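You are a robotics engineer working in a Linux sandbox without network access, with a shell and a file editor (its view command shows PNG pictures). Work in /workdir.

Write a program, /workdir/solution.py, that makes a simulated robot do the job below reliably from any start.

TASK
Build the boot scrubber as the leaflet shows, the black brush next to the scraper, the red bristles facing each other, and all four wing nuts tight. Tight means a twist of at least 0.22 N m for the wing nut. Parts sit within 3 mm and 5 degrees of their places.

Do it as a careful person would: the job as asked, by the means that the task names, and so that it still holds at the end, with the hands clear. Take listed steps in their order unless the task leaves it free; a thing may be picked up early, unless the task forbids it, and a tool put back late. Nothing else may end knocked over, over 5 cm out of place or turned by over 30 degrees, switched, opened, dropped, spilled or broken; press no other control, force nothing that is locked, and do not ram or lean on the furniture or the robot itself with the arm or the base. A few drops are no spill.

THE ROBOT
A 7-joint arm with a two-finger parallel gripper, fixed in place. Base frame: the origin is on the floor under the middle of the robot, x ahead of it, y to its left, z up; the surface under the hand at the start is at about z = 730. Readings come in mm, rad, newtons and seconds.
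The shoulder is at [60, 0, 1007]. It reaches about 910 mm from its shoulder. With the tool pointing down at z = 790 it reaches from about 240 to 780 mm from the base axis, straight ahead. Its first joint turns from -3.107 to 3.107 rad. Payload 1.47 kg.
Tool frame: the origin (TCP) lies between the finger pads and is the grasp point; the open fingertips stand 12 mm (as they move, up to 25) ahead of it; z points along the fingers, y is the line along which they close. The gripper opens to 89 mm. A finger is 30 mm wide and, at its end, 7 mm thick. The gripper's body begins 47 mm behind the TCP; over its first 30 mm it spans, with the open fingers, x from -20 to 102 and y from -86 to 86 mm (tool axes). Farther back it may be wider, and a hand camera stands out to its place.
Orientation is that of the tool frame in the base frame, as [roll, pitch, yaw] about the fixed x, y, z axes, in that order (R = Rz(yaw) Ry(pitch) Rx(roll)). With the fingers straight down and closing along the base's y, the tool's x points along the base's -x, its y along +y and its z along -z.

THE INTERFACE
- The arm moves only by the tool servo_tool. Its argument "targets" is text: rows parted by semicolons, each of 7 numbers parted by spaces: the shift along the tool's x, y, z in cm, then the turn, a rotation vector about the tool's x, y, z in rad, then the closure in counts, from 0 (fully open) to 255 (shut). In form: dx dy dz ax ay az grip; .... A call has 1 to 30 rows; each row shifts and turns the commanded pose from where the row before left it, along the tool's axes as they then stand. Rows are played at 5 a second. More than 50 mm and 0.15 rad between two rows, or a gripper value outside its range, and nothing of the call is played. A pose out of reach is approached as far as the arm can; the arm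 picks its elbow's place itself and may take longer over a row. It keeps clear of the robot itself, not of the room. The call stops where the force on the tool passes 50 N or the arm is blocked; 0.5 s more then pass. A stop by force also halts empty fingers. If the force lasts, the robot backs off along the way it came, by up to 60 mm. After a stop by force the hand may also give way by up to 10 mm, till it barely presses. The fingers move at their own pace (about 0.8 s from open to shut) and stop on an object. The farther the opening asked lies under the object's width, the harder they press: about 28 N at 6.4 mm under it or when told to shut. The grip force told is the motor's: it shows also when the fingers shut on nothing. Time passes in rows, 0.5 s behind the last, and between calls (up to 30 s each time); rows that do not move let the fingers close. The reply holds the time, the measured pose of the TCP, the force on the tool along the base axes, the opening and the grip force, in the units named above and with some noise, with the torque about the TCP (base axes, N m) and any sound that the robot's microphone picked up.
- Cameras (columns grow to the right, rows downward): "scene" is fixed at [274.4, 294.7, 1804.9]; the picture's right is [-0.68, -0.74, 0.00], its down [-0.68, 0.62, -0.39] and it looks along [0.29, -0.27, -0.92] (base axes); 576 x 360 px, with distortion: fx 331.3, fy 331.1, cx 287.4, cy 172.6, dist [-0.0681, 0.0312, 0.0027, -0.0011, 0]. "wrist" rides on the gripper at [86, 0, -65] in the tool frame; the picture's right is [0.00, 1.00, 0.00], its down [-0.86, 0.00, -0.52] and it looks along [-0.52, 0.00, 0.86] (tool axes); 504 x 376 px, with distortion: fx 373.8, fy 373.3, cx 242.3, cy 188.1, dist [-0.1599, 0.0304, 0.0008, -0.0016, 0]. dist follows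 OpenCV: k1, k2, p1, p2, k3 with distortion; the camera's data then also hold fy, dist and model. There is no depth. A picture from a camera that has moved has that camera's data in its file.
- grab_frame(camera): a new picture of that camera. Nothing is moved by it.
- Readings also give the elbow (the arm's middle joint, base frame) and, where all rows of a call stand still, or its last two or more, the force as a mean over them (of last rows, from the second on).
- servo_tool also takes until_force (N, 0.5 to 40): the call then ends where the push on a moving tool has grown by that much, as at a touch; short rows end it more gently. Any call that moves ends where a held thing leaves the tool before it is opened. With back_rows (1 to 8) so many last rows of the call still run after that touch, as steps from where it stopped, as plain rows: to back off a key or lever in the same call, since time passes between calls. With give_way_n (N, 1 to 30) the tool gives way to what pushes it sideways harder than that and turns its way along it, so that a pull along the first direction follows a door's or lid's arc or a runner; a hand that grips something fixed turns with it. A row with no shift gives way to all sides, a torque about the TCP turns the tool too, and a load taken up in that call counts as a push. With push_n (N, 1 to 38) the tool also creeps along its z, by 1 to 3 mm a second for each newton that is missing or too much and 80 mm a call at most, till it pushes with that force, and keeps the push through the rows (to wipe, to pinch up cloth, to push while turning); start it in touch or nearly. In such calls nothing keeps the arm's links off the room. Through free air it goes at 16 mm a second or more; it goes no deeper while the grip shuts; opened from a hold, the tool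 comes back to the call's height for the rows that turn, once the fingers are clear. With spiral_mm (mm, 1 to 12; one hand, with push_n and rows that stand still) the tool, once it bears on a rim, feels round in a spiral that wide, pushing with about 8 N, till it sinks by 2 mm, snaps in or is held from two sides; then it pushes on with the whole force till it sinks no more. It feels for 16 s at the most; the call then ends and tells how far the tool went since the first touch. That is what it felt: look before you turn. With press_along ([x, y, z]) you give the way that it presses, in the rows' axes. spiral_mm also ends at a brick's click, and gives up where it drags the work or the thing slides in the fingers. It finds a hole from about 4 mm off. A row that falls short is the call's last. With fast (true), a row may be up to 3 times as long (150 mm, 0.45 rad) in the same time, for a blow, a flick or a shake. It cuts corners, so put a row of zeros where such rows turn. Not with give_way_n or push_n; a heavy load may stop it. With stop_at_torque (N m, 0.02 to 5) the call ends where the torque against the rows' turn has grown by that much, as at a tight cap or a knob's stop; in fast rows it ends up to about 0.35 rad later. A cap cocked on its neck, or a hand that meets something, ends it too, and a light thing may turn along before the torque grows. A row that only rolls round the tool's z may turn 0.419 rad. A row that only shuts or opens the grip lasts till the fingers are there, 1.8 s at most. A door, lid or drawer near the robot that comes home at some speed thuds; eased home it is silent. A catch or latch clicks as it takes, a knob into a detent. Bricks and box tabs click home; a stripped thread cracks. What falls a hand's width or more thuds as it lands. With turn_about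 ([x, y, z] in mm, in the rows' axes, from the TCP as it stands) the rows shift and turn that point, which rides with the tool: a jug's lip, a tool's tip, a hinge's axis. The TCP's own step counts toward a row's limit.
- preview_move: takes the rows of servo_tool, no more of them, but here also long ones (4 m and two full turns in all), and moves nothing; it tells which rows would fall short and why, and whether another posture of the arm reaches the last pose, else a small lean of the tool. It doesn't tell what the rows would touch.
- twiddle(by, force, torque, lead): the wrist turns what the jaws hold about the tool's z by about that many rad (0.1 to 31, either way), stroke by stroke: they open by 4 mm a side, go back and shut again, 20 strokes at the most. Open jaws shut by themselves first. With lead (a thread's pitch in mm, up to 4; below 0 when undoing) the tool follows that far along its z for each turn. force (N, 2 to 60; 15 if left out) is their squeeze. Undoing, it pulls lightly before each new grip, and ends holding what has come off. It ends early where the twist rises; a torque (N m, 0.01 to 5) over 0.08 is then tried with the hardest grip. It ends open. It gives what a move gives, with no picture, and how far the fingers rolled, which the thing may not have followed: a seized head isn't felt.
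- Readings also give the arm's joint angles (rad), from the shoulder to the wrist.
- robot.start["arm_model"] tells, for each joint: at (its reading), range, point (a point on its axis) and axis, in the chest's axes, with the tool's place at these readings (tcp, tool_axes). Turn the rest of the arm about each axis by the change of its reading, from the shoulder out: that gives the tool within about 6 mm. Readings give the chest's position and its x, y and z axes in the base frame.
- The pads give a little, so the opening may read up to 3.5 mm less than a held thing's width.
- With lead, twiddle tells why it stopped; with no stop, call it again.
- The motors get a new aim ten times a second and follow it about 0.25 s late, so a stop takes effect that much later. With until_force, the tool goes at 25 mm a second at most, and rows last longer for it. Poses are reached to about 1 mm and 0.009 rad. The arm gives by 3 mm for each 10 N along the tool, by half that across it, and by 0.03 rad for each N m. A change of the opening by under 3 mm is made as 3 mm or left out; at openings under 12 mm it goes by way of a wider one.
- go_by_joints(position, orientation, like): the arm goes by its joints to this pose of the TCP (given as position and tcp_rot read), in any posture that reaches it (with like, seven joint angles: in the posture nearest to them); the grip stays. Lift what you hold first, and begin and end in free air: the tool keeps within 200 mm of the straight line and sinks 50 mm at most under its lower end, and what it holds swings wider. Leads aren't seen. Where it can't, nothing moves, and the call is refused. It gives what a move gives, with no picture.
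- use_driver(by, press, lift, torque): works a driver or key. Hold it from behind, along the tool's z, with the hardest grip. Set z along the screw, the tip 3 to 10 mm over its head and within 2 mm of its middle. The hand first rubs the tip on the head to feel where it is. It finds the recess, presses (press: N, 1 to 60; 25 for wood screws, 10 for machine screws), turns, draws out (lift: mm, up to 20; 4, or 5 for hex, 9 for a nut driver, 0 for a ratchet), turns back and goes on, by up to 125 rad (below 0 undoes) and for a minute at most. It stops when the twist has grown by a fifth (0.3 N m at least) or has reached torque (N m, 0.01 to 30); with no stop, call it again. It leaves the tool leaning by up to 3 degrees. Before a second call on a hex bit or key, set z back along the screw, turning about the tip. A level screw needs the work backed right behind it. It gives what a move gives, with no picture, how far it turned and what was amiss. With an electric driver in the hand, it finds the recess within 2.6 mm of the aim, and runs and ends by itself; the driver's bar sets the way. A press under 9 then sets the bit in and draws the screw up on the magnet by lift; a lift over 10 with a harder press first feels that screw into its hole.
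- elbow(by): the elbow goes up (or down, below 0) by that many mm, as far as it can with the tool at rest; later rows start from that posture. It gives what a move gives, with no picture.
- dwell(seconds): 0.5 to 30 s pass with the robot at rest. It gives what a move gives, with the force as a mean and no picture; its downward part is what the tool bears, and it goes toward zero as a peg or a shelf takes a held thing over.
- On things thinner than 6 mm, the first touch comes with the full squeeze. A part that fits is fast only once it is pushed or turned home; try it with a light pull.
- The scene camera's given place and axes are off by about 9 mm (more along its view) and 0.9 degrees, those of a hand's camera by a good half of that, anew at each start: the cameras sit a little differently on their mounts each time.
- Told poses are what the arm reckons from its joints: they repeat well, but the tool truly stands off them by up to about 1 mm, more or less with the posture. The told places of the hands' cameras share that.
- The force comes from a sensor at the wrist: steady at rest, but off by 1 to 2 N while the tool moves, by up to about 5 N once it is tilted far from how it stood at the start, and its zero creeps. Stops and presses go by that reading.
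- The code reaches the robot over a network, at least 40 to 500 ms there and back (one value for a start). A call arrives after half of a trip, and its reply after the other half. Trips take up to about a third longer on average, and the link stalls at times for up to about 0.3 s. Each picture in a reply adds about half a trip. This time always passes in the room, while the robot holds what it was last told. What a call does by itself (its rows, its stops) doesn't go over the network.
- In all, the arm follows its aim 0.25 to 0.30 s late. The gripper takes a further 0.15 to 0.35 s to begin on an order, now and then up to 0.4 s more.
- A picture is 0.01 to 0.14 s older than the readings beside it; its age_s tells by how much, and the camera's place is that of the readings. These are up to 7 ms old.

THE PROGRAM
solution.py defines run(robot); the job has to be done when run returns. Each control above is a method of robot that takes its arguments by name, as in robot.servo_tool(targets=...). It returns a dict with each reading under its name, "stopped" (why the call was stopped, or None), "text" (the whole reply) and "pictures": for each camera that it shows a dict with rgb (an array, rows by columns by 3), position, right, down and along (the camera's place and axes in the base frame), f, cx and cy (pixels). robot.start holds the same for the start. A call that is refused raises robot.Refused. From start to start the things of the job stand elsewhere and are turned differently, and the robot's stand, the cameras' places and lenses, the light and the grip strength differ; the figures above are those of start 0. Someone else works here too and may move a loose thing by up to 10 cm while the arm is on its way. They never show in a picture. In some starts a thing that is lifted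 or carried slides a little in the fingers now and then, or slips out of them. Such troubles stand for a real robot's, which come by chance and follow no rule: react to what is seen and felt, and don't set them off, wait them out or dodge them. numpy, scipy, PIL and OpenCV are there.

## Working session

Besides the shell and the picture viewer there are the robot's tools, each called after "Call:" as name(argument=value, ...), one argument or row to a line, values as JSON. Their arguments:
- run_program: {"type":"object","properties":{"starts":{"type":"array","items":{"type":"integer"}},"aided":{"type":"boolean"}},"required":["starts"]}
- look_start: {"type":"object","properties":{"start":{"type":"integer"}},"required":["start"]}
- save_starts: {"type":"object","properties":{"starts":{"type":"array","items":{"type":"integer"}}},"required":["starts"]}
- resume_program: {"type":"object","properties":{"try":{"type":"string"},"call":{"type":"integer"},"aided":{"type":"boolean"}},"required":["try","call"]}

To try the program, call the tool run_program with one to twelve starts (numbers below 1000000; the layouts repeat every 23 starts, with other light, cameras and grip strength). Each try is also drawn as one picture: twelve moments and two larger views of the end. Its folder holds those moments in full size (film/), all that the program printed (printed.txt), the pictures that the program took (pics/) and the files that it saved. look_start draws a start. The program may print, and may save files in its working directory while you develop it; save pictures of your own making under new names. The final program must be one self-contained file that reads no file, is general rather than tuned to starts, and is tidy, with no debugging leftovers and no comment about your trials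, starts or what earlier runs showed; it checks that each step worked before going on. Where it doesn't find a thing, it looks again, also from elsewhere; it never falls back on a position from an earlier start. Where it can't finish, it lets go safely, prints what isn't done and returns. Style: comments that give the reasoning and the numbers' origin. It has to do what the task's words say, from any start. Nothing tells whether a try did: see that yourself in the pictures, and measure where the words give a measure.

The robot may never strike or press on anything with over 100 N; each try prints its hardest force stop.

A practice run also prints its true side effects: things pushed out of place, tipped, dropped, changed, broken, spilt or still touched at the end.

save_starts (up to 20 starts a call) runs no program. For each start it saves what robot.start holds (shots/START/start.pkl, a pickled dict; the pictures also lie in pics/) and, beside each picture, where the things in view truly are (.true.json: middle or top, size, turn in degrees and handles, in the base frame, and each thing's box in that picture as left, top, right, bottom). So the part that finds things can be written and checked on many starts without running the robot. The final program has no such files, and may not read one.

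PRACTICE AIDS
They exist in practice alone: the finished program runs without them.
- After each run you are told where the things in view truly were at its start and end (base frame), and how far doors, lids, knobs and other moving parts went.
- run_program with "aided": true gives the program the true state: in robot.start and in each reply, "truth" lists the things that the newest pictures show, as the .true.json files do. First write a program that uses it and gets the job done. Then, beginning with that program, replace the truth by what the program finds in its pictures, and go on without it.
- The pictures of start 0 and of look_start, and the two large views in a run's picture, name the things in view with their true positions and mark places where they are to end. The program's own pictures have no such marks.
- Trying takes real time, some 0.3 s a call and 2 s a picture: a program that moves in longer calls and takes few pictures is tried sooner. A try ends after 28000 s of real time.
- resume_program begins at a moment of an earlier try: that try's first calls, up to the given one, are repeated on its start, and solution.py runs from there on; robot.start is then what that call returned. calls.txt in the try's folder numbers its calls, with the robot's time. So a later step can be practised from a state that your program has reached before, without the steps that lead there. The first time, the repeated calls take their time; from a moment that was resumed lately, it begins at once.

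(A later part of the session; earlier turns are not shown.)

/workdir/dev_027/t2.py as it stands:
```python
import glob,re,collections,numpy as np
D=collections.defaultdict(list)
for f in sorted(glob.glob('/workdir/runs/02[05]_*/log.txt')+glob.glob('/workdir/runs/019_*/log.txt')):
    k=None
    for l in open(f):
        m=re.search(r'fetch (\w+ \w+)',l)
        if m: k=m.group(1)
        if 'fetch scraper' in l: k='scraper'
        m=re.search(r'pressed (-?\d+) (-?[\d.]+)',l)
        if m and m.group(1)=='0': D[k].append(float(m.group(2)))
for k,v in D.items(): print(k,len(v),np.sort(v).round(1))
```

```bash
cd /workdir/dev; sed -n 330,640p p7_job.py; cat harness.py x4.py off.py build.py
```

```text
        arm.feel(shift(z=-6.5) @ mouth, 3)
        if is_in():
            return True
        log('   touch at', arm.tool[2, 3] - mouth[2, 3], 'f', arm.force, 't', arm.torque * 100)  #DEV
        if kind in (SIDE, STRIP):    # pressed on one stud, these would pivot in the fingers
            return False
        # A graze on the edge gives way to a firmer push, or to a steady one; a true miss is felt out in a spiral.
        arm.feel(shift(z=-9) @ mouth, 7)
        log('   firmer', arm.tool[2, 3] - mouth[2, 3], 'f', arm.force, 'stopped' * bool(arm.stopped))  #DEV
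        for search in ({}, {"spiral_mm": 4}):
            if not is_in():
                self.base_in_doubt |= bool(search)
                arm.rows([STILL] * 6, push_n=8, press_along=(arm.tool[:3, :3].T @ -Z).round(4).tolist(), **search)
                log('   spiral to' if search else '   pushed to', (arm.tool - seated)[:3, 3], 'way', way, arm.stopped)  #DEV
        # Far off its aim, a small part has only slid down beside the stud.
        return is_in() and np.linalg.norm((arm.tool - seated)[:2, 3]) < (4.8 if kind.small else 8)

    def pass_shoulder(self, height):
        """Feel the part past the studs' shoulders, which it meets with the tool at this height."""
        arm = self.arm
        level = placed(arm.target, (*arm.target[:2, 3], height))
        # A firm push on one shoulder would pivot a side brush in the fingers and wedge it, so the touch is light.
        for aim in 0.6 * np.array(AIMS):    # it passes from about 0.6 mm off
            arm.feel(shift(*aim, 4) @ level, 6, 4)
            arm.feel(shift(*aim, -5) @ level, 3)
            log('   shoulder', aim, arm.tool[2, 3] - height, 'f', arm.force, 't', arm.torque * 100, 'stopped' * bool(arm.stopped))  #DEV
            if arm.tool[2, 3] < height - 3.5:
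                return

    def build_in(self, goal):
        """Lower the held part into a seat, and return its pose there."""
        arm, scene, kind, as_taken = self.arm, self.scene, self.part.kind, self.held
        seat, way = inverse(scene.base) @ goal, scene.base[2, 3] + ENTRY[kind] - carry(goal, kind.corners)[:, 2].min()
        aims = iter(AIMS)
        for count in range(len(AIMS) if kind in (SIDE, STRIP) else 5):
            if self.check_base():
                aims = iter(AIMS)
            goal, planner = scene.base @ seat, Planner(scene, self.kinematics, self.part, arm.target)
            self.cross_to(shift(z=way) @ goal @ inverse(self.held))
            view = self.picture()
            in_doubt = not self.measure_in_hand(view) and (count > 3 or self.has_turned())
            if in_doubt or not planner.can_build_in(self.held, self.width, goal, spare=0):
                break
            if count == 0 and scene.base_has_moved(view):
                log('   base has moved')  #DEV
                self.base_in_doubt = True
                continue
            seated = shift(*next(aims)) @ goal @ inverse(self.held)
            arm.move(shift(z=way + 15) @ seated)
            if self.enter(seated, way):
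                if kind in (TUBE, SIDE):
                    self.pass_shoulder(seated[2, 3] + way - STUD_TOP + SHOULDER)
                # A slide in the fingers is not always seen rightly, so the hand feels on as far as it would have without.
                depth = min(T[2, 3] + planner.drop(T, self.width) for T in (seated, goal @ inverse(as_taken)))
                if arm.tool[2, 3] > depth + 2:
                    arm.feel(shift(z=depth + 1 - arm.target[2, 3]) @ arm.target, 14, 4)
                log('   lowered', (arm.tool - seated)[:3, 3], 'drop', depth - seated[2, 3], 'f', arm.force, 'stopped' * bool(arm.stopped))  #DEV
                return goal
        self.base_in_doubt = True
        raise Trouble("it would not go in")

    def press_on(self, point, top, force):
        """Press with shut fingers from the height `top` down to a point; returns how far above it they were stopped."""
        arm = self.arm
        self.rise(top + 14)
        tool = arm.target
        tip = np.r_[carry(tool, fingertip(0) * Z)[:2], finger_points(tool, 0)[:, 2].min()]
        tool = self.raised(pose(point - tip) @ tool, 0)
        arm.rows([0] + arm.steps_to(shift(z=top - point[2] + 10) @ tool, 30))
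        if arm.opening > 3:
            raise Trouble("the fingers closed on something")
        arm.feel(shift(z=-12) @ tool, force, 2.5)
        return arm.tool[2, 3] - tool[2, 3]

    def is_seated(self, part, goal):
        """Whether a part that was let go sits in its place: a long one is pressed home and felt, a tube is looked at."""
        kind = part.kind
        if kind is TUBE:
            self.rise()
            for turned in (0, 70, -70):
                view = self.look_at(carry(goal, kind.middle), 230, turned) if turned else self.picture()
                blockers = view and self.scene.blockers(kind, goal, [view], part)
                T = view and fit(kind.features, goal, [view], blockers, FLAT / (8, 8, 1, 1, 1, 8), pose(goal[:3, 3]), (2, 0.6))
                log('   seated?', view and (view.n, contrast(kind.features, T, [view], blockers), (T - goal)[:3, 3]))  #DEV
                if view and contrast(kind.features, T, [view], blockers)[0] > 0.4 and np.linalg.norm((T - goal)[:3, 3]) < 3:
                    return True
            return False
        # A part on two studs may have wedged askew, high on them; a firm press on its higher end frees it.
        top = max(carry(T, kind.corners)[:, 2].max() for T in (part.T, goal))
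        for along in (0, 40, -40, 0) if kind in (SIDE, STRIP) else (0,):
            excess = self.press_on(carry(goal, (along, 0, TOPS[kind])), top, 18 if along else 10)
            log('   pressed', along, excess, 'f', self.arm.force)  #DEV
            if excess < -2:
                return False
            if along == 0 and excess < 3:    # the arm gives by 1 mm of these
                return True
        return False

    # -- Turning the nuts --

    def key_pose(self, tool, nut, height):
        """The pose nearest to `tool` with the fingertips so high on a nut, as upright over it as the reach allows."""
        tips = nut.T[:3, 3] + height * Z
        away = unit((tips - self.kinematics.shoulder) * (1, 1, 0))
        for lean in np.radians(np.arange(0, 12, 0.5)):
            rotation = rotation_of(swing(tool[:3, 2], unit(away * np.tan(lean) - Z))) @ tool[:3, :3]
            key = pose(tips, rotation) @ shift(z=-fingertip(KEY_SLOT))
            if self.kinematics.stretch(key) < STRETCH - 2:
                break
        return key

    def steps_to_key(self, nut, height):
        return self.arm.steps_to(self.key_pose(self.arm.target, nut, height), 5, eased=False)

    def tighten(self, nut, idle_force, idle_torque):
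        """Pinch the wings and turn on in small steps. True once the twist, measured at rest, is enough."""
        arm = self.arm

        def twist():
            return (idle_torque - arm.torque) @ arm.tool[:3, 2]

        # Fingers that pinch the stud instead would feel its friction as a twist, so they are set higher then.
        for higher in (0, 1, 2):
            arm.rows([KEY_SLOT] * bool(higher) + self.steps_to_key(nut, PINCH_HEIGHT + higher) + [0, STILL])
            log('     pinch', higher, arm.joints[6], twist(), 'w', arm.opening, arm.squeeze)  #DEV
            if arm.opening < 6 or twist() >= TIGHT:
                break
        else:
            return False
        while twist() < TIGHT and arm.opening > 1.5 and arm.joints[6] < 2.85:
            arm.rows(rolling(0.12 if twist() < 0.22 else 0.06) + [STILL] * 2)
            log('     twist', arm.joints[6], twist(), 'w', arm.opening, arm.squeeze, 'f', arm.force)  #DEV
            if np.linalg.norm((arm.force - idle_force)[:2]) > 9:    # it has only one wing, and would drag the base
                return False
        return twist() >= TIGHT and arm.opening > 1.5

    def turn_nut(self, nut, snug):
        """With the open fingers round a nut, turn it down in half turns till it is snug, and then tight."""
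        arm, idle = self.arm, (self.arm.force, self.arm.torque)
        seat = self.scene.base[2, 3] + NUT_SEAT
        # The thread is 5.6 turns long. Each stroke ends at 1.6 rad of the last joint, which leaves 1.2 to tighten with.
        for _ in range(17):
            if snug:
                if nut.T[2, 3] < seat + 4:    # the count of turns is rough
                    nut.T[2, 3] = seat
                nut.tight = self.tighten(nut, *idle)
                if nut.tight or arm.opening < 1.5:
                    break
            back = rolling(-np.pi - KEY_PLAY) if arm.joints[6] > 1.0 else []
            arm.rows([KEY_FREE if back else KEY_SLOT] + self.steps_to_key(nut, KEY_HEIGHT) + back + [KEY_SLOT])
            start = arm.joints[6]
            snug = not arm.rows(rolling(1.6 - start), stop_at_torque=0.1)
            log('     stroke', start, arm.joints[6], 'z', nut.T[2, 3] - seat, 'f', arm.force, 'tz', arm.torque[2] * 100, 'w', arm.opening, 'stopped' * snug)  #DEV
            nut.T[2, 3] = max(seat, nut.T[2, 3] - PITCH * max(0, arm.joints[6] - start - KEY_PLAY) / (2 * np.pi))
            if snug:
                arm.rows(rolling(-0.25))    # the fingers come square to the wings
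        log('   tight' if nut.tight else '   NOT TIGHT', 'z', nut.T[2, 3] - seat)  #DEV
        nut.T = placed(turn(Z, heading(arm.tool)), nut.T[:3, 3])
        nut.run_down = nut.tight
        arm.grip(KEY_FREE)
        if not nut.tight:
            self.base_in_doubt = True
            raise Trouble("the nut did not get tight")

    def revisit(self, nut):
        """Look at a nut on its stud, and go on turning it from where it is."""
        arm, scene = self.arm, self.scene
        self.check_base()
        views = []
        for turned in (0, 80, -80):
            views += self.look_round(nut.middle, 215, (turned,))
            if scene.follow_nut(nut, views):
                break
        else:
            scene.forget(nut)
            raise Trouble("the nut is not on its stud")
        log('   nut seen', views[-1].n, desc(nut), nut.value, 'z', nut.T[2, 3] - scene.base[2, 3] - NUT_SEAT, true_of(nut, views[-1]))  #DEV
        snug = nut.run_down or nut.T[2, 3] < scene.base[2, 3] + NUT_SEAT + 4
        if snug:
            nut.T[2, 3] = scene.base[2, 3] + NUT_SEAT
        keys = [self.key_pose(pointing(heading(nut.T) + half), nut, PINCH_HEIGHT if snug else KEY_HEIGHT) for half in (0, 180)]
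        key = min(keys, key=lambda T: abs((heading(T) - self.bearing(T[:3, 3]) + 150) % 360 - 180))
        arm.set_opening(KEY_FREE)
        self.cross_to(key)
        self.descend(key, KEY_FREE)
        self.turn_nut(nut, snug)

    # -- The steps in their order --

    def attempt(self, kind, seats):
        """One go at bringing a part nearer to being built in."""
        scene = self.scene
        if scene.slack_nuts():
            return self.revisit(scene.slack_nuts()[0])
        self.check_base()
        seats = self.empty(kind, seats)
        if not scene.loose(kind):
            self.search_for(kind)
        # What stands goes first, and what is near the robot before what lies behind it.
        part = min(scene.loose(kind), key=lambda p: (p.tries, lean_of(p) > 35, np.linalg.norm(p.middle[:2])))
        log('fetch', desc(part), 'call', LOG['call'])  #DEV
        part.tries += 1
        plan = self.close_in(part, seats)
        if isinstance(plan, Shove):
            return self.push(part, plan)
        self.take(part, plan.grasp)
        goal = plan.goal
        if not plan.final:
            self.put_down(goal)
            part.tries = 0
            if part.kind is not FLAT_SCRAPER:
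                return
            self.scoop_up(part)
            goal = next(Planner(scene, self.kinematics, part, self.arm.target).ways_in(self.held, self.width, seats), seats[0])
        goal = self.build_in(goal)
        self.let_go()
        if kind is not NUT and not self.is_seated(part, goal):
            self.base_in_doubt = True
            raise Trouble("it does not sit in its place")
        part.T, part.built_in = goal, True
        if kind is NUT:
            self.turn_nut(part, snug=False)

    def empty(self, kind, seats):
        filled = [part.middle for part in self.scene.parts if part.kind is kind and part.built_in]
        seats = [self.scene.base @ seat for seat in seats]
        return [seat for seat in seats if all(np.linalg.norm((carry(seat, kind.middle) - middle)[:2]) > 20 for middle in filled)]

    def lay_aside(self):
        """Put the held part down on a free spot, or else back. The scraper only stands where it came from."""
        part = self.part
        self.rise()
        part.T = self.arm.tool @ self.held
        planner = Planner(self.scene, self.kinematics, part, self.arm.target)
        spots = [] if part.kind is SCRAPER else planner.free_spots()
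        goals = (goal for leans in planner.leans(False) for goal in planner.ways_down(self.held, self.width, spots, leans))
        self.put_down(next(goals, self.origin))

    def recover(self):
        """Free the hand after a step has gone wrong."""
        arm = self.arm
        for _ in range(3):
            try:
                if self.part is not None:
                    arm.grip(0)
                    if arm.opening > 1.5:
                        return self.lay_aside()
                    self.part.T = arm.tool @ self.held
                    self.scene.forget(self.part)
                    self.part = None
                if arm.closure == 255:
                    arm.grip(arm.opening + RELEASE)
                return self.rise()
            except Trouble as trouble:
                log('TROUBLE in recover', trouble)  #DEV
                arm.rows(arm.steps_to(shift(z=15) @ arm.target, 10))
        if self.part is not None:
            arm.feel(shift(z=-200) @ arm.target, 4, 4)
            self.let_go()

    def persist(self, is_done, action, tries, failure):
        """Repeat an action, clearing up after each mishap, till its aim is reached."""
        for _ in range(tries):
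            if is_done():
                return
            if self.scene: checkpoint(self)  #DEV
            self.intended = []
            try:
                action()
            except Trouble as trouble:
                log('TROUBLE', trouble)  #DEV
                self.failed += self.intended
                self.recover()
        if not is_done():
            raise GiveUp(failure)

    def carry_out(self, kind, seats):
        self.persist(lambda: not self.empty(kind, seats) and not self.scene.slack_nuts(), lambda: self.attempt(kind, seats),
                     7 * len(seats) + 5, f"a {kind.name} could not be built in")

    def build(self):
        self.persist(lambda: self.scene, lambda: self.survey(self.find_base()), 3, "the base was not found")
        for kind, seats in STEPS:
            self.carry_out(kind, seats)
        # Each nut is tried once more: its neighbour may have drawn the strip down since.
        for part in self.scene.parts:
            part.tight = False
        self.carry_out(*STEPS[-1])


def run(robot):
    robot = Spy(robot)  #DEV
    job = Job(robot)
    restore(job)  #DEV
    try:
        job.build()
        print("The boot scrubber is built, and its four wing nuts are tight.")
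    except Exception as reason:    # whatever went wrong, what is held has to be put down
        log(traceback.format_exc())  #DEV
        built = [part.kind for part in job.scene.parts if part.built_in and (part.tight or part.kind is not NUT)] if job.scene else []
        left = [f"{kind.count - built.count(kind)} x {kind.name}" for kind, _ in STEPS if built.count(kind) < kind.count]
        print(f"Not finished: {reason}. Not built in: {', '.join(left) or 'nothing'}.")
    finally:  #DEV
        log('end', time.time() - LOG['t0'])  #DEV
    job.recover()
    job.arm.rows(job.arm.steps_to(job.raised(job.arm.target, job.safe_height + 60), 45))

# ---- development harness ----
import pickle, time, traceback
np.set_printoptions(precision=1, suppress=True, linewidth=200)
LOG = {'n': 0, 'f': None, 'arm': None, 't0': time.time()}
def log(*a):
    if LOG['f'] is None: LOG['f'] = open('log.txt', 'w')
    arm = LOG['arm']
    print('%6.1f' % (arm.clock if arm else 0), *[round(float(x), 2) if isinstance(x, (float, np.floating)) else x for x in a], file=LOG['f'], flush=True)
def keep(view):
    LOG['n'] += 1; view.n = LOG['n']
    pickle.dump(dict(picture=LOG['pic'], opening=view.opening, mount=view.mount, balance=LOG['arm'].balance if LOG['arm'] else np.ones(3), truth=LOG['truth']), open('v%03d.pkl' % LOG['n'], 'wb'))
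    view.truth = LOG['truth']
def note(view, parts, held=False):
    pickle.dump([(kname(p.kind), p.T, held) for p in parts], open('n%03d.pkl' % view.n, 'wb'))
def kname(k): return k.name + ('' if k is k.proper else '/%.0f' % (np.degrees(np.arctan2(k.proper_pose[2, 1], k.proper_pose[2, 2])) % 360))
def desc(p):
    t = np.degrees(np.arccos(np.clip(p.T[2, 2], -1, 1)))
    return f"{kname(p.kind)} {p.middle.round(1)} yaw {heading(p.T):.0f} tilt {t:.0f} xz {np.degrees(np.arcsin(np.clip(p.T[2, 0], -1, 1))):.0f}"
def true_of(p, view):
    L = [t for t in (view.truth or []) if p.kind.name in t['name']]
    if not L: return ''
    t = min(L, key=lambda t: np.linalg.norm(t['centre'] - p.middle))
    return f"| true {t['centre']} yaw {t['yaw']} tilt {t['tilt']}"
def six(step): return np.r_[step[:3], np.degrees(step[3:])].round(1)
class Spy:
    def __init__(s, robot):
        s.robot = robot; s.start = robot.start; s.Refused = robot.Refused; s.n = 0
        if STATE:
            s.n = STATE['call']; LOG['call'] = s.n
        LOG['start'] = {k: v for k, v in s.start.items() if k not in ('pictures', 'truth')}; LOG['last'] = LOG['start']
    def __getattr__(s, name):
        def call(**k):
            r = getattr(s.robot, name)(**k)
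            s.n += 1; LOG['call'] = s.n
            if name == 'grab_frame': LOG['pic'] = r['pictures'][k['camera']]; LOG['truth'] = r.get('truth')
            else:
                LOG['last'] = {a: r[a] for a in ('position', 'tcp_rot', 'joint angles', 'grip_width', 'wrist_force', 'wrist_torque', 'gripper_force', 'stopped', 'clock')}
                extra = [l for l in r['text'].split('\n') if l.split(':')[0] in ('sound', 'heard', 'the tool went since the first touch') or 'thud' in l or 'crack' in l]
                with open('trace.txt', 'a') as f:
                    print(s.n, r['clock'], name, k['targets'].count(';') + 1 if 'targets' in k else '', {a: b for a, b in k.items() if a not in ('targets', 'like', 'position', 'orientation')}, r['position'], 'f', r['wrist_force'], 't', r['wrist_torque'], 'w', r['grip_width'], r['gripper_force'], 'q', np.round(r['joint angles'], 2).tolist(), (r['stopped'] or '')[:70], extra, file=f)
                if extra and 'touch' not in extra[0]: log('SOUND', extra)
            return r
        return call
def attitude(T): return 'yaw %.0f tilt %.0f roll %.0f' % (heading(T), np.degrees(np.arcsin(T[2, 0])), np.degrees(np.arcsin(T[2, 1])))
STATE = None
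def checkpoint(job):
    a, S = job.arm, job.scene
    pickle.dump(dict(call=LOG['call'], n=LOG['n'], start=LOG['start'], last=LOG['last'], base=S.base, board=S.board, safe=job.safe_height,
                     parts=[dict(p.__dict__, kind=kname(p.kind)) for p in S.parts], arm={k: getattr(a, k) for k in ('mount', 'balance', 'offsets', 'closure', 'aim')}), open('s%03d.pkl' % LOG['call'], 'wb'))
def restore(job):
    if not STATE: return
    job.arm.__dict__.update(STATE['arm']); job.scene = Scene(STATE['base']); job.scene.board = STATE.get('board', STATE['base']); job.safe_height = STATE['safe']; LOG['n'] = STATE['n']
    for d in STATE['parts']:
        p = Part(None, None); p.__dict__.update(d); p.kind = next(k for k in KINDS if kname(k) == d['kind']); job.scene.parts.append(p)
    pickle.dump((job.arm.mount, job.arm.balance, job.scene.base), open('calibration.pkl', 'wb'))
def log_hand(job, view, held):
    H = job.held if held is None else held; p = Part(job.part.kind, view.tool @ H); note(view, [p], True)
    d = six(np.r_[(H - job.held)[:3, 3], vector_of(H[:3, :3] @ job.held[:3, :3].T)])
    log('   in hand', view.n, 'DOUBT' * (held is None), d[[0, 2, 4]], np.array(getattr(view, 'rating', ())).round(2).tolist(), 'w', job.arm.opening, desc(p), true_of(p, view))
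def topple(self, kind, roll, where, yaw, rng):
    """Deliberately lay a part on another face, at a place in the board's frame."""
    arm, scene = self.arm, self.scene
    part = min(scene.loose(kind), key=lambda p: (p.kind is p.kind.proper, np.linalg.norm(p.middle[:2]))); part.tries = 1
    seats = self.empty(kind, dict(STEPS)[kind])
    plan = self.close_in(part, seats); self.take(part, plan.grasp); self.rise()
    planner = Planner(scene, self.kinematics, part, arm.target)
    spot = carry(scene.board, (*where, 0)); spot[2] = scene.ground(spot)
    for dy in sorted(range(-180, 180, 10), key=abs):
        goal = turn(Z, yaw + dy) @ turn(X, roll); c = carry(goal, part.kind.corners)
        goal = pose(spot - (*carry(goal, part.kind.middle)[:2], c[:, 2].min())) @ goal
        tool = goal @ inverse(self.held)
        up = max(3, 4 - planner.others.hand_room(tool, self.width + (30 if abs(roll) > 40 else 9)))
        tool = shift(z=up) @ tool
        if up < 70 and planner.reachable(tool) and planner.reachable(tool @ shift(z=-50)): break
    log('TOPPLE', desc(part), roll, 'up', up, attitude(tool))
    self.cross_to(tool); arm.move(tool, 25)
    part.T = tool @ self.held; self.part = None
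    arm.grip(self.width + (30 if abs(roll) > 40 else 9))
    arm.rows([np.r_[0, 0, -48, 0, 0, 0]]); self.rise(); scene.forget(part)
    views = self.look_round(part.middle, 245, (0, 70, -70)) + self.look_round(part.middle, 310, (0,))
    log('   pictures', [v.n for v in views], true_of(part, views[0]))
    self.search_for(kind) if kind.count == 1 else self.take_in(views[-1:])
def guarded(self, f):
    try: f()
    except (Trouble, GiveUp, ValueError) as e:
        log('TEST TROUBLE', e); self.recover()
def _b(self):
    self.persist(lambda: self.scene, lambda: self.survey(self.find_base()), 3, "the base was not found")
    rng = np.random.default_rng(int(abs(self.scene.base[:3, 3].sum() * 1000)) % 100000)
    sg = lambda: rng.choice((-1, 1))
    def free():
        return [(-30, -320), (-30, -300)][0]
    for kind, seats in STEPS[:1]:
        self.attempt(kind, seats)
        guarded(self, lambda: topple(self, BROWN, 82 * sg(), (-40, -290), 0, rng))
        if rng.random() < 0.5: guarded(self, lambda: topple(self, BROWN, 70, (-40, -290), 0, rng))
        guarded(self, lambda: self.carry_out(kind, seats))
    guarded(self, lambda: topple(self, BLACK, 82 * sg(), (-40, -290), 0, rng))
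    if rng.random() < 0.5: guarded(self, lambda: topple(self, BLACK, 70, (-40, -290), 0, rng))
    guarded(self, lambda: self.carry_out(*STEPS[1]))
    guarded(self, lambda: topple(self, SCRAPER, 35 * sg(), [(0, -280), (-290, -50)][rng.integers(2)], rng.uniform(-180, 180), rng))
    guarded(self, lambda: self.carry_out(*STEPS[2]))
    guarded(self, lambda: topple(self, SIDE, 82, (0, -290), 0, rng))
    guarded(self, lambda: self.attempt(*STEPS[4]))
    guarded(self, lambda: self.search_for(SIDE))
Job.build = _b
from dv import *
import time,sys,os
def log(*a): print(*[round(float(x),2) if isinstance(x,(float,np.floating)) else x for x in a])
def six(step): return np.r_[step[:3], np.degrees(step[3:])].round(1)
def attitude(T): return 'yaw %.0f tilt %.0f roll %.0f' % (heading(T), np.degrees(np.arcsin(T[2, 0])), np.degrees(np.arcsin(T[2, 1])))
LOG={}
def note(*a): pass
def true_of(p, view):
    L = [t for t in (getattr(view,'truth',None) or []) if p.kind.name in t['name']]
    if not L: return ''
    t = min(L, key=lambda t: np.linalg.norm(t['centre'] - p.middle))
    return f"| true {t['centre']} yaw {t['yaw']} tilt {t['tilt']}"
def rd(r): a,b=r.split('_'); return f'/workdir/runs/{a}_start{b}'
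def calls(r): return sorted(int(os.path.basename(f)[1:-4]) for f in glob.glob(rd(r)+'/s[0-9]*.pkl'))
def job_at(r,call):
    call=max(c for c in calls(r) if c<=call)
    S=pickle.load(open(f'{rd(r)}/s{call:03d}.pkl','rb'))
    class R: start=dict(S['start'],**S['last'])
    job=Job(R); job.arm.__dict__.update(S['arm']); job.scene=Scene(S['base']); job.scene.board=S.get('board',S['base']); job.safe_height=S['safe']; job.n=S['n']
    for d in S['parts']:
        p=Part(None,None); p.__dict__.update(d); p.kind=next(k for k in KINDS if kname(k)==d['kind']); job.scene.parts.append(p)
    return job
def job_for_view(r,n):
    return job_at(r,max(c for c in calls(r) if pickle.load(open(f'{rd(r)}/s{c:03d}.pkl','rb'))['n']<n))
def V(r,n): return lv(os.path.basename(rd(r)),n)
import dv as _dv
for _k in ('log','six','attitude','LOG','note','true_of'): setattr(_dv,_k,globals()[_k])
def zoom(v,parts,z=3,r=60,mat=None,c=None):
    im=draw(v,parts,z) if mat is None else np.dstack([np.uint8(cv2.resize(v.score[mat],None,fx=z,fy=z).clip(0,2)*127)]*3)
    c=(v.project(parts[0].middle if c is None else c)*z).astype(int); R=int(r*z)
    im=cv2.copyMakeBorder(im,R,R,R,R,cv2.BORDER_CONSTANT); c=c.clip(0,v.size*z)
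    return lab(im[c[1]:c[1]+2*R,c[0]:c[0]+2*R],getattr(v,'n',''))
"""build.py final | dev [RUN CALL] [FILE]"""
import sys,glob,re,base64
mode=sys.argv[1]; a=sys.argv[2:]
src='\n\n'.join(open(f).read().strip('\n')+'\n' for f in sorted(glob.glob('/workdir/dev/p[0-9]_*.py')))
if mode=='final':
    src='\n'.join(l for l in src.split('\n') if not l.rstrip().endswith('#DEV'))
else:
    src+=open('/workdir/dev/harness.py').read()
    if len(a)>=2:
        r,s=a[0].split('_'); src+="import base64\nSTATE = pickle.loads(base64.b64decode(%r))\n"%base64.b64encode(open(f'/workdir/runs/{r}_start{s}/s{int(a[1]):03d}.pkl','rb').read()); a=a[2:]
    if a: src+='\n'+open(a[0]).read()
compile(src,'solution','exec')
open('/workdir/solution.py','w').write(src); print(len(src.split('\n')),'lines')
```

```bash
cd /workdir/dev; cat t11.py; python3 t11.py 018 019 020 025 027 2>&1 | cut -c1-220 | head -80; ls /workdir/runs | tr '\n' ' '; du -sh /workdir/runs; df -h /workdir | tail -1
```

```text
import glob,sys,re
for d in sorted(sum([glob.glob('/workdir/runs/'+p+'*') for p in sys.argv[1:]],[])):
    try: L=open(d+'/log.txt').read().split('\n')
    except: continue
    tr=open(d+'/trace.txt').read().split('\n')
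    for i,l in enumerate(L):
        if 'TROUBLE' in l and ('left the tool' in l or 'slipped out' in l):
            t=float(l.split()[0])
            back=[x for x in L[:i] if ' plan ' in x][-1]; f=[x for x in L[:i] if 'fetch' in x][-1]; g=[x for x in L[:i] if ' grip ' in x][-1]
            row=[x for x in tr if x and abs(float(x.split()[1])-t)<0.05][0]
            pos=re.search(r'\} (\[.*?\])',row).group(1)
            nxt=[x for x in L[i:i+14] if 'found' in x or ' seen' in x][:1]
            print(d[14:],t,'thud'*('thud' in L[i-1]),'|',re.sub(r' +',' ',f[13:f.index('call')]),'|',re.sub(r' +',' ',back[15:]).split('->')[0],'| dt %.0f'%(t-float(g.split()[0])),row.split()[2][:5],pos,'=>',re.sub(r' +',' ',nxt[0][7:]).split('|')[0] if nxt else '')
018_start2 592.0 thud | wing nut [450. -78.3 740.7] yaw 9 tilt 0 xz -0  | final yaw -170 tilt -0 roll 0 w 3 18 cost 0  | dt 2 servo [447.6, -75.5, 896.8] =>  seen 67 wing nut [529.5 -15.5 749.6] yaw 14 tilt 89 xz 3 [0.78
018_start2 666.7 thud | wing nut [419.9 -19. 740.7] yaw 23 tilt 0 xz 0  | final yaw 26 tilt -0 roll 0 w 3 18 cost 0  | dt 3 go_by [578.3, -42.9, 904.0] =>  seen 75 wing nut [450.8 -75. 745.1] yaw -168 tilt 159 xz 18 [0.7
018_start4 879.1 thud | wing nut [ 447.6 -226.5 743.3] yaw -48 tilt 24 xz 23  | final yaw -47 tilt -0 roll 0 w 3 18 cost 0  | dt 4 go_by [534.1, -215.0, 900.2] =>  seen 72 wing nut [ 499. -459.8 749.6] yaw 128 tilt 89 xz
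018_start8 169.9  | black sole brush [ 876.9 -174.8 754.9] yaw 129 tilt 5 xz 5  | stage yaw -60 tilt 29 roll -14 w 44 70 cost 165.2 rough  | dt 2 servo [858.5, -160.5, 895.8] =>  found black sole brush [ 886.3 -174.3 749
018_start8 194.7 thud | black sole brush [ 886.3 -174.3 749.9] yaw 118 tilt 0 xz 0  | stage yaw -73 tilt 28 roll -20 w 44 70 cost 177.2 rough  | dt 4 go_by [701.3, -214.3, 947.6] =>  found black sole brush [ 756. -203.7 
019_start51 88.4  | brown sole brush [ 711.3 -365.4 759.6] yaw 88 tilt 29 xz -3  | final yaw -90 tilt 10 roll -0 w 40 58 cost 24.4  | dt 2 servo [695.3, -317.5, 892.4] =>  found brown sole brush [ 705.1 -338.9 760.9] yaw
019_start51 215.0 thud | spacer tube [434.7 104.6 748.9] yaw -1 tilt 0 xz -0  | final yaw 15 tilt -0 roll 0 w 20 38 cost 0  | dt 3 go_by [532.0, 69.7, 912.8] =>  seen 28 spacer tube [499.1 7.6 759.9] yaw -8 tilt 0 xz -0 
019_start57 659.8  | wing nut [ 498. -136.7 749.3] yaw 142 tilt 90 xz 17  | stage yaw -119 tilt 0 roll 0 w 37.9 49.9 cost 50.0 grounded  | dt 2 servo [491.2, -148.2, 932.2] =>  seen 59 wing nut [ 453.1 -266.2 738.6] yaw 
019_start57 1151.4  | wing nut [446.9 -29.5 738.2] yaw -92 tilt 88 xz 18  | stage yaw -4 tilt 0 roll 0 w 37.87 49.87 cost 30.0 grounded  | dt 2 servo [450.8, -30.8, 886.3] =>  seen 100 wing nut [ 428.1 -364.7 738.2] yaw 
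019_start57 1175.1 thud | wing nut [ 428.9 -366.8 738.7] yaw 128 tilt 87 xz -1  | stage yaw 39 tilt 0 roll 0 w 37.78 49.78 cost 30.0 grounded  | dt 4 go_by [420.0, -326.9, 934.2] =>  found wing nut [428.4 -42.4 736.9] ya
019_start60 286.6 thud | spacer tube [562.3 389. 759.5] yaw 0 tilt 0 xz -0  | final yaw 45 tilt -0 roll 0 w 20 38 cost 0  | dt 2 servo [561.8, 389.9, 906.8] =>  seen 33 spacer tube [465.2 425.5 740.3] yaw 80 tilt 90 xz -
019_start60 397.1  | side brush [698.4 293.6 758.6] yaw 179 tilt 0 xz 0  | final yaw 0 tilt 0 roll -0 w 57 75 cost 0.0  | dt 2 servo [687.6, 290.2, 892.6] =>  seen 45 side brush [699.2 385.1 758.5] yaw -179 tilt 0 xz -0 
019_start60 917.0  | wing nut [ 511.2 -254.3 749.2] yaw -179 tilt 91 xz 15  | stage yaw 91 tilt 0 roll 0 w 37.65 49.65 cost 30.0 grounded  | dt 2 servo [508.3, -238.3, 911.1] =>  seen 72 wing nut [ 499.2 -105.5 751.8] ya
019_start60 1373.5  | wing nut [448.7 -20.1 736.7] yaw -85 tilt 119 xz 1  | stage yaw 6 tilt 0 roll 0 w 39.58 51.58 cost 30.0 grounded  | dt 2 servo [461.8, -18.0, 878.0] =>  found wing nut [468.6 -2.8 742. ] yaw 139 til
019_start63 237.8  | scraper [ 574. -359.6 766.1] yaw 90 tilt 0 xz 0  | final yaw -90 tilt -0 roll 0 w 4 22 cost 0.0  | dt 2 servo [573.4, -358.6, 901.9] =>  found scraper [ 579.4 -359.4 765.7] yaw 90 tilt 0 xz -0 0.92 
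019_start67 381.5  | side brush [698.8 338.1 758.6] yaw 180 tilt 0 xz 0  | final yaw 180 tilt -5 roll -0 w 57 75 cost 5.0  | dt 2 servo [685.6, 331.7, 894.3] =>  found side brush [691.8 331.2 758.6] yaw 178 tilt 0 xz -0 
020_start69 744.4 thud | wing nut [ 449.9 -168.3 738.4] yaw 66 tilt 85 xz -20  | stage yaw 22 tilt 0 roll 0 w 37.85 49.85 cost 34.5 grounded  | dt 5 go_by [417.2, -139.9, 925.0] =>  seen 60 wing nut [ 450. -322. 738.1] y
020_start69 932.4  | wing nut [ 420.4 -278.4 738.3] yaw 21 tilt 90 xz 17  | stage yaw -70 tilt 0 roll 0 w 37.79 49.79 cost 30.0 grounded  | dt 9 servo [440.0, -198.7, 971.1] =>  seen 69 wing nut [ 467.7 -378.9 738.3] yaw
020_start70 191.7  | scraper [ 571.6 -358.6 764.8] yaw 90 tilt 0 xz 0  | final yaw -90 tilt -0 roll -0 w 4 22 cost 0.0  | dt 2 servo [572.6, -358.6, 901.7] =>  found scraper [ 571.8 -359.8 764.6] yaw 90 tilt 0 xz 0 0.96 
020_start72 1010.7 thud | wing nut [ 447. -269.6 738.1] yaw -114 tilt 89 xz 17  | stage yaw -22 tilt 0 roll 0 w 37.83 49.83 cost 30.0 grounded  | dt 8 servo [441.9, -200.1, 819.5] =>  found wing nut [ 334.2 -370.1 737.1]
020_start77 581.1  | wing nut [ 483.9 -158.9 747.7] yaw -32 tilt 72 xz 65  | stage yaw 180 tilt 0 roll 0 w 39.6 46.6 cost 80.0 grounded  | dt 1 servo [472.1, -165.6, 849.8] =>  seen 66 wing nut [ 473.5 -211.9 738.6] yaw 
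020_start77 1172.2 thud | wing nut [446. -18.6 738.2] yaw 88 tilt 91 xz -17  | stage yaw 3 tilt 0 roll 0 w 37.89 49.89 cost 30.0 grounded  | dt 5 go_by [407.6, -22.1, 923.0] =>  found wing nut [311. -94.8 739. ] yaw 122 
020_start80 154.3  | black sole brush [389.3 -69.7 750.3] yaw -10 tilt 0 xz -0  | final yaw -9 tilt 5 roll 0 w 40 58 cost 46.9  | dt 2 servo [423.1, -73.6, 888.8] =>  found black sole brush [388.4 -69.6 749.3] yaw 169 ti
020_start80 479.2  | clamp strip [699. 162.8 752.6] yaw 0 tilt 0 xz 0  | final yaw 0 tilt -0 roll 8 w 28 46 cost 32.0  | dt 2 servo [697.4, 166.1, 883.7] =>  seen 53 clamp strip [ 699.4 -181.4 751.2] yaw 0 tilt 0 xz -0 [
020_start80 552.3  | wing nut [ 435. -172.7 738.2] yaw 76 tilt 92 xz -0  | stage yaw -13 tilt 0 roll 0 w 39.59 51.59 cost 30.0  | dt 2 servo [447.4, -175.3, 896.9] =>  seen 60 wing nut [ 500.5 -137.6 749.1] yaw -38 tilt 
020_start80 605.6  | wing nut [ 404.1 -109.9 740.6] yaw 143 tilt 0 xz -0  | final yaw -39 tilt -0 roll 0 w 3 18 cost 0  | dt 2 servo [404.4, -109.4, 882.5] =>  seen 65 wing nut [ 464.6 -188.1 738. ] yaw 63 tilt 93 xz 1 [
020_start80 821.1  | wing nut [449.6 -49.7 737.2] yaw 85 tilt 120 xz -3  | stage yaw -6 tilt 0 roll 0 w 39.59 51.59 cost 30.0 grounded  | dt 2 servo [460.7, -49.9, 877.4] =>  seen 76 wing nut [ 455.6 -267.2 739.3] yaw -9
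020_start80 1608.8  | wing nut [404.6 -9.8 736.8] yaw 82 tilt 119 xz 0  | stage yaw -8 tilt 0 roll 0 w 39.6 51.6 cost 30.0 grounded  | dt 2 servo [416.9, -10.8, 884.2] =>  seen 150 wing nut [ 431.9 -367.3 738. ] yaw 129 
020_start81 727.7  | wing nut [ 510.7 -139.7 749.6] yaw 143 tilt 89 xz 16  | stage yaw 52 tilt 0 roll 0 w 37.85 49.85 cost 30.0 grounded  | dt 2 servo [517.2, -128.3, 962.0] =>  seen 63 wing nut [ 481.8 -397.1 739.2] yaw
025_start103 353.2  | side brush [696.2 245.2 758.3] yaw -180 tilt 0 xz -0  | final yaw 0 tilt 0 roll -0 w 57 75 cost 0.0  | dt 2 servo [697.8, 246.1, 888.3] =>  seen 43 side brush [696. 336.3 758.1] yaw 179 tilt 0 xz 0 
025_start103 658.5  | wing nut [ 497.6 -137.2 749.4] yaw 140 tilt 87 xz 17  | stage yaw -130 tilt 0 roll 0 w 38.02 50.02 cost 30.0 grounded  | dt 2 servo [490.3, -147.4, 955.2] =>  seen 62 wing nut [ 452.6 -266.4 738.5] 
025_start112 437.0  | side brush [697.3 243.4 758.3] yaw 180 tilt 0 xz -0  | final yaw 0 tilt 0 roll -0 w 57 75 cost 0.0  | dt 2 servo [698.3, 245.0, 879.8] =>  seen 46 side brush [698. 336.1 758.1] yaw 180 tilt 0 xz -0 
025_start112 455.5  | side brush [697.5 335.2 758.1] yaw -180 tilt 0 xz 0  | final yaw -0 tilt 0 roll 0 w 57 75 cost 7.2  | dt 2 servo [669.1, 330.3, 885.6] =>  found side brush [694.4 331.7 758.1] yaw -180 tilt 0 xz -0 
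027_start116 298.0 thud | spacer tube [456.7 305.9 739.7] yaw 100 tilt 90 xz -0  | stage yaw 10 tilt -20 roll 0 w 20 38 cost 2  | dt 3 go_by [465.7, 306.9, 934.9] =>  seen 35 spacer tube [589.9 360. 739.6] yaw 174 tilt 9
027_start116 469.1  | side brush [723.8 205.9 757.7] yaw -180 tilt 0 xz -0  | final yaw 0 tilt -0 roll -0 w 57 75 cost 30.0  | dt 2 servo [719.3, 203.3, 898.0] =>  seen 50 side brush [696.6 288.1 757.9] yaw -180 tilt 0 x
027_start116 1219.1 thud | wing nut [ 447.1 -298.5 740. ] yaw -79 tilt 0 xz -0  | final yaw -80 tilt 3 roll -0 w 3 18 cost 6  | dt 4 go_by [654.9, -236.2, 907.8] =>  found wing nut [ 598.1 -277.5 751. ] yaw 121 tilt 0 xz
027_start121 137.9 thud | black sole brush [ 778.7 -392.7 760.7] yaw 93 tilt 0 xz -0  | stage yaw -94 tilt 19 roll -20 w 44 70 cost 160.0 rough  | dt 4 go_by [668.0, -368.7, 954.8] =>  found black sole brush [ 732.2 -364
027_start121 864.7 thud | wing nut [ 448. -219.2 737.9] yaw 60 tilt 91 xz 1  | stage yaw -28 tilt 0 roll 0 w 37.6 49.6 cost 34.5 grounded  | dt 2 servo [453.0, -218.1, 951.4] =>  seen 70 wing nut [ 465.3 -359.1 738.2] ya
027_start121 911.6 thud | wing nut [ 447.6 -258.8 738.1] yaw 61 tilt 93 xz 2  | stage yaw -51 tilt 0 roll 0 w 37.64 44.64 cost 64.5 grounded  | dt 4 go_by [458.2, -225.9, 940.9] =>  found wing nut [ 389.4 -224.9 745.7] y
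027_start131 146.2  | black sole brush [ 784.8 -339.7 760.8] yaw 118 tilt 0 xz 0  | final yaw -62 tilt 20 roll -0 w 40 58 cost 34.4  | dt 2 servo [755.3, -301.1, 896.0] =>  found black sole brush [ 703.4 -314.3 760.6] ya
027_start135 405.5  | side brush [697.4 338.9 756.9] yaw -180 tilt 0 xz 0  | final yaw 180 tilt -5 roll -0 w 57 75 cost 5.0  | dt 2 servo [687.8, 333.6, 886.3] =>  found side brush [693.2 346.1 756.9] yaw -179 tilt 0 xz 
027_start137 743.2 thud | wing nut [ 447.7 -180.8 738.3] yaw -110 tilt 91 xz 0  | stage yaw -40 tilt 0 roll 0 w 37.91 49.91 cost 59.5 grounded  | dt 2 servo [456.5, -183.7, 965.6] =>  seen 63 wing nut [ 456. -311.9 738.7
027_start137 985.1  | wing nut [ 448.3 -120.5 741.2] yaw 169 tilt 0 xz 0  | final yaw -5 tilt -0 roll 0 w 3 18 cost 0  | dt 2 servo [448.9, -120.5, 896.7] =>  seen 76 wing nut [ 475.9 -396.8 739.1] yaw -97 tilt 88 xz -2 
002_start1 004_start0 005_start0 006_start20 007_start20 008_start1 008_start15 008_start3 008_start5 008_start7 008_start8 009_start0 010_start0 011_start0 011_start1 011_start20 011_start3 012_start0 012_start1 012_start20 012_start3 013_start1 013_start20 013_start3 013_start8 014_start20 015_start20 016_start12 016_start6 016_start8 016_start9 017_start0 017_start31 017_start7 017_start8 018_start10 018_start13 018_start15 018_start16 018_start2 018_start4 018_start7 018_start8 019_start51 019_start57 019_start60 019_start63 019_start64 019_start65 019_start67 019_start68 020_start69 020_start70 020_start72 020_start74 020_start75 020_start77 020_start78 020_start80 020_start81 020_start89 021_start74 022_start89 023_start74 024_start74 025_start100 025_start103 025_start106 025_start109 025_start110 025_start111 025_start112 025_start113 025_start92 025_start94 025_start95 025_start97 026_start106 026_start112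 027_start116 027_start119 027_start121 027_start122 027_start124 027_start125 027_start127 027_start128 027_start130 027_start131 027_start135 027_start137 028_start138 028_start140 028_start143 028_start149 5.9G	/workdir/runs
/dev/vda        252G  7.4G   74G  10% /
```

```bash
cd /workdir/dev; cat dv.py see.py lg.py; cat t2.py
```

```text
import glob
for _f in sorted(glob.glob('/workdir/dev/p[1-9]_*.py')): exec(compile(open(_f).read(),_f,'exec'))
import pickle,glob,re
np.set_printoptions(precision=2,suppress=True,linewidth=200)
MT=pickle.load(open('/workdir/dev/mounts.pkl','rb'))
def ld(run,n):
    f=glob.glob(f'/workdir/runs/{run}*')[0] if '_' not in run else f'/workdir/runs/{run}'
    d=pickle.load(open(f'{f}/{n}.pkl','rb')); m,bal,B=MT[f[-7:]]; v=View(d['pictures']['wrist'],d['pose'][2],m,bal); v.d=d; v.B=B@shift(z=5); return v
def fingers(w):
    t=23.63-55+np.sqrt(55**2-(w/2-8.92)**2); h=w/2
    return [b for s in(-1,1) for b in (box((-13.8,13.8),(s*h,s*(h+2)),(t-.6,t-42)),box((-15,15),(s*(h+2),s*(h+8)),(t,t-46)),box((-13,13),(s*(h+8),s*(h+14)),(t-15,t-70)))]
def dimfit(items,shape,D,free,reaches=(8,5,3,2,2),prior=np.ones(6)*1e-2,spacing=1.5):
    """items: [pose, views]; shape(D)-> list of (material,[corner arrays])"""
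    for reach in reaches:
        C=[]
        for i,(T,V) in enumerate(items):
            for v in V:
                bl=[(f,v.tool) for f in fingers(v.opening)]
                for gi,(mat,cs) in enumerate(shape(D)):
                    sol=[Solid(c,spacing) for c in cs]; ids,P,N=outline(v,sol,T,bl)
                    if len(P)==0: continue
                    E,st=find_edges(v,mat,v.project(carry(T,P)),N,reach); k=st>(.12 if mat in('light','shade') else .35)
                    if k.sum()<3: continue
                    ids=ids[k]; n0=np.cumsum([0]+[len(q.corners) for q in sol])
                    C.append((i,v,gi,np.array([n0[a]+sol[a].ends[0][b] for a,b in ids]),np.array([n0[a]+sol[a].ends[1][b] for a,b in ids]),np.array([sol[a].ends[2][b] for a,b in ids]),N[k],E[k]))
        nf=len(free) if reach<=5 else 0; z0=np.r_[[D[k] for k in free[:nf]],np.zeros(6*len(items))]
        def res(z):
            S=[np.vstack(cs) for m,cs in shape(dict(D,**dict(zip(free,z[:nf]))))]; Ts=[nudged(it[0],z[nf+6*i:nf+6*i+6]*[1,1,1,.03,.03,.03]) for i,it in enumerate(items)]
            return np.concatenate([((v.project(carry(Ts[i],S[g][a]+f*(S[g][b]-S[g][a])))-E)*N).sum(1) for i,v,g,a,b,f,N,E in C]+[(z[:nf]-z0[:nf])*.3,z[nf:]*np.tile(prior,len(items))])
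        r=least_squares(res,z0,loss='cauchy',f_scale=reach/5,max_nfev=15); z=r.x; D.update(zip(free,z[:nf]))
        for i,it in enumerate(items): it[0]=nudged(it[0],z[nf+6*i:nf+6*i+6]*[1,1,1,.03,.03,.03])
    print({k:round(float(v),2) for k,v in D.items()},'med',np.median(abs(r.fun)))
    for T,V in items: print('  ',T[:3,3],'x',T[:3,0],'z',T[:3,2])
def crop(v,T,groups,size=300,r=None,gam=.7):
    pts=np.vstack([v.project(carry(T,s.corners)) for g in groups for s in g]); lo,hi=pts.min(0).clip(0,v.size),pts.max(0).clip(0,v.size); c=(lo+hi)/2; r=r or (hi-lo).max()/2+8; sc=size/2/r
    M=np.array([[sc,0,-sc*(c[0]-r)],[0,sc,-sc*(c[1]-r)]]); im=cv2.warpAffine(v.rgb,M,(size,size),flags=cv2.INTER_CUBIC); im=(255*(im.clip(0,255)/255.)**gam).astype(np.uint8)
    for g in groups:
        _,P,_=outline(v,g,T)
        if len(P):
            for u in v.project(carry(T,P))*sc+M[:,2]: cv2.circle(im,tuple(map(int,u*16)),14,(255,0,255),-1,cv2.LINE_AA,4)
    return im
def sheet(ims,nc=6):
    ims=list(ims)
    while len(ims)%nc: ims.append(ims[0]*0)
    cv2.imwrite('/workdir/pics/t.png',np.vstack([np.hstack(ims[i:i+nc]) for i in range(0,len(ims),nc)])[:,:,::-1])
def show(items,shape,D,size=300):
    G=[[Solid(c,1.5) for c in cs] for m,cs in shape(D)]
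    return [crop(v,T,G,size) for T,V in items for v in V]
def B3(xs,ys,zs): return np.array(list(itertools.product(xs,ys,zs)),float)
def CY(r,zs,x=0,y=0): return np.array([p for z in zs for p in ring(r,z,x,y)])
def ortho(v,T,xs,ys,z,s=10,grid=5,gam=.6,norm=True):
    """top view in frame T at height z; x to the right, y up"""
    gx=np.arange(xs[0],xs[1],1/s); gy=np.arange(ys[1],ys[0],-1/s); P=np.stack([*np.meshgrid(gx,gy),np.full((len(gy),len(gx)),float(z))],-1)
    u=np.float32(v.project(carry(T,P))); im=cv2.remap(v.rgb,u[...,0],u[...,1],cv2.INTER_CUBIC).clip(0,255)
    if norm: im=im*255/max(60,np.percentile(im,99))
    im=np.ascontiguousarray((255*(im.clip(0,255)/255)**gam).astype(np.uint8))
    for x in np.arange(np.ceil(xs[0]/grid)*grid,xs[1],grid):
        for y in np.arange(np.ceil(ys[0]/grid)*grid,ys[1],grid): cv2.circle(im,(int((x-xs[0])*s),int((ys[1]-y)*s)),1,(255,255,0),-1)
        if x%(2*grid)==0: cv2.putText(im,'%d'%x,(int((x-xs[0])*s)-8,10),0,.35,(255,0,0),1)
    for y in np.arange(np.ceil(ys[0]/grid/2)*grid*2,ys[1],grid*2): cv2.putText(im,'%d'%y,(0,int((ys[1]-y)*s)+3),0,.35,(255,0,0),1)
    return im
def draw(v,parts,sc=1,gam=.75,blk=True):
    im=cv2.resize((255*(v.rgb.clip(0,255)/255)**gam).astype(np.uint8),None,fx=sc,fy=sc,interpolation=cv2.INTER_CUBIC)
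    for p in parts:
        for f in (p.kind.features_in_hand if getattr(p,'held',0) else p.kind.features):
            P,_=outline(v,f,p.T,finger_bodies(v.tool,v.opening) if blk else ())
            if len(P):
                for u in (v.project(carry(p.T,P))+.5)*sc-.5: cv2.circle(im,tuple(map(int,u*16)),10,(255,0,255),-1,cv2.LINE_AA,4)
    return im
def kname(k): return k.name + ('' if k is k.proper else '/%.0f' % (np.degrees(np.arctan2(k.proper_pose[2, 1], k.proper_pose[2, 2])) % 360))
def desc(p):
    t=np.degrees(np.arccos(np.clip(p.T[2,2],-1,1)))
    return f"{kname(p.kind)} {p.middle.round(1)} yaw {heading(p.T):.0f} tilt {t:.0f} xz {np.degrees(np.arcsin(p.T[2,0])):.0f} v {np.round(getattr(p,'value',0),2)}"
KN={kname(k):k for k in KINDS}
def lv(run,n):
    f=f'/workdir/runs/{run}'; d=pickle.load(open(f'{f}/v{n:03d}.pkl','rb'))
    try: m,bal,B=pickle.load(open(f'{f}/calibration.pkl','rb'))
    except Exception: m,bal,B=d['mount'],d['balance'],None
    v=View(d['picture'],d['opening'],m,bal); v.truth=d['truth']; v.B=B; v.n=n; v.parts=[]
    try:
        for name,T,held in pickle.load(open(f'{f}/n{n:03d}.pkl','rb')):
            p=Part(KN[name],T); p.held=held; v.parts.append(p)
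    except FileNotFoundError: pass
    return v
def lab(im,t): im=np.ascontiguousarray(im); cv2.putText(im,str(t),(4,14),0,.5,(255,255,0),1,cv2.LINE_AA); return im
"""see.py [-s scale] run:n,n ..."""
from dv import *
import sys
a=sys.argv[1:]; sc=1; nc=3; raw=False
while a[0].startswith('-'):
    if a[0]=='-s': sc=float(a[1]); a=a[2:]
    elif a[0]=='-c': nc=int(a[1]); a=a[2:]
    elif a[0]=='-r': raw=True; a=a[1:]
ims=[]
for x in a:
    run,ns=x.split(':')
    run=glob.glob(f'/workdir/runs/{run.split("_")[0]}_start{run.split("_")[1]}')[0].split('/')[-1]
    for n in ns.split(','):
        v=lv(run,int(n)); ims.append(lab(draw(v,[] if raw else v.parts,sc),x.split(':')[0]+':'+n))
sheet(ims,min(nc,len(ims)))
"""lg.py run_start [t0 [t1]] [-g regex] [-v regex]"""
import sys,re
a=sys.argv[1:]; g=v=None
if '-g' in a: i=a.index('-g'); g=a[i+1]; del a[i:i+2]
if '-v' in a: i=a.index('-v'); v=a[i+1]; del a[i:i+2]
r,s=a[0].split('_'); t0=float(a[1]) if len(a)>1 else 0; t1=float(a[2]) if len(a)>2 else 1e9
for l in open(f'/workdir/runs/{r}_start{s}/log.txt'):
    try: t=float(l.split()[0])
    except Exception:
        if not g and len(a)<2 and not l.startswith(" "): print(l.rstrip()[:200])
        continue
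    if not t0<=t<=t1 or (g and not re.search(g,l)) or (v and re.search(v,l)): continue
    l=l.rstrip()
    for x,y in (('brown sole brush','brown'),('black sole brush','black'),('side brush','side'),('clamp strip','strip'),('spacer tube','tube'),('wing nut','nut'),(' yaw ',' y'),(' tilt ',' t'),(' roll ',' r'),('; the commanded pose is now the measured one',''),('stopped in row','row'),('| true','|'),(', ',' ')): l=l.replace(x,y)
    l=re.sub(r'\.0(?!\d)','',l); l=re.sub(r'\.(?=[ \]])','',l); l=re.sub(r' +',' ',l).replace('[ ','[').replace(' ]',']'); l=re.sub(r'(?<![\d.])-0(?![\d.])','0',l).replace(' xz 0','')
    print(l.strip()[:190])
from off import *
for run in ('027_119','027_122','027_116'):
    c=[c for c in calls(run) if job_at(run,c).scene.loose(SCRAPER) and not job_at(run,c).scene.loose(BLACK)][0]
    job=job_at(run,c); sc=job.scene; p=sc.loose(SCRAPER)[0]
    p.kind=FLAT_SCRAPER
    for yaw in (90,-90,30):
        p.T=sc.board@shift(-50,-300,BOARD_TOP)@turn(Z,yaw)
        pl=Planner(sc,job.kinematics,p,job.arm.target); plan=pl.plan(job.empty(SCRAPER,STEPS[2][1]))
        print(run,yaw,type(plan).__name__, attitude(plan.grasp.tool), plan.grasp[1:], plan.goal[:3,3])
        tools,lean=pl.scoop(plan.goal)
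        for T in tools: print('   ',attitude(T),T[:3,3],job.kinematics.solve(T),pl.others.hand_room(T,30),pl.others.room(carry(T,BODY_POINTS),6), [carry(inverse(plan.goal)@f,(0,0,0)) for f in finger_frames(T,30)])
        print('   lean', lean[:3,2])
```

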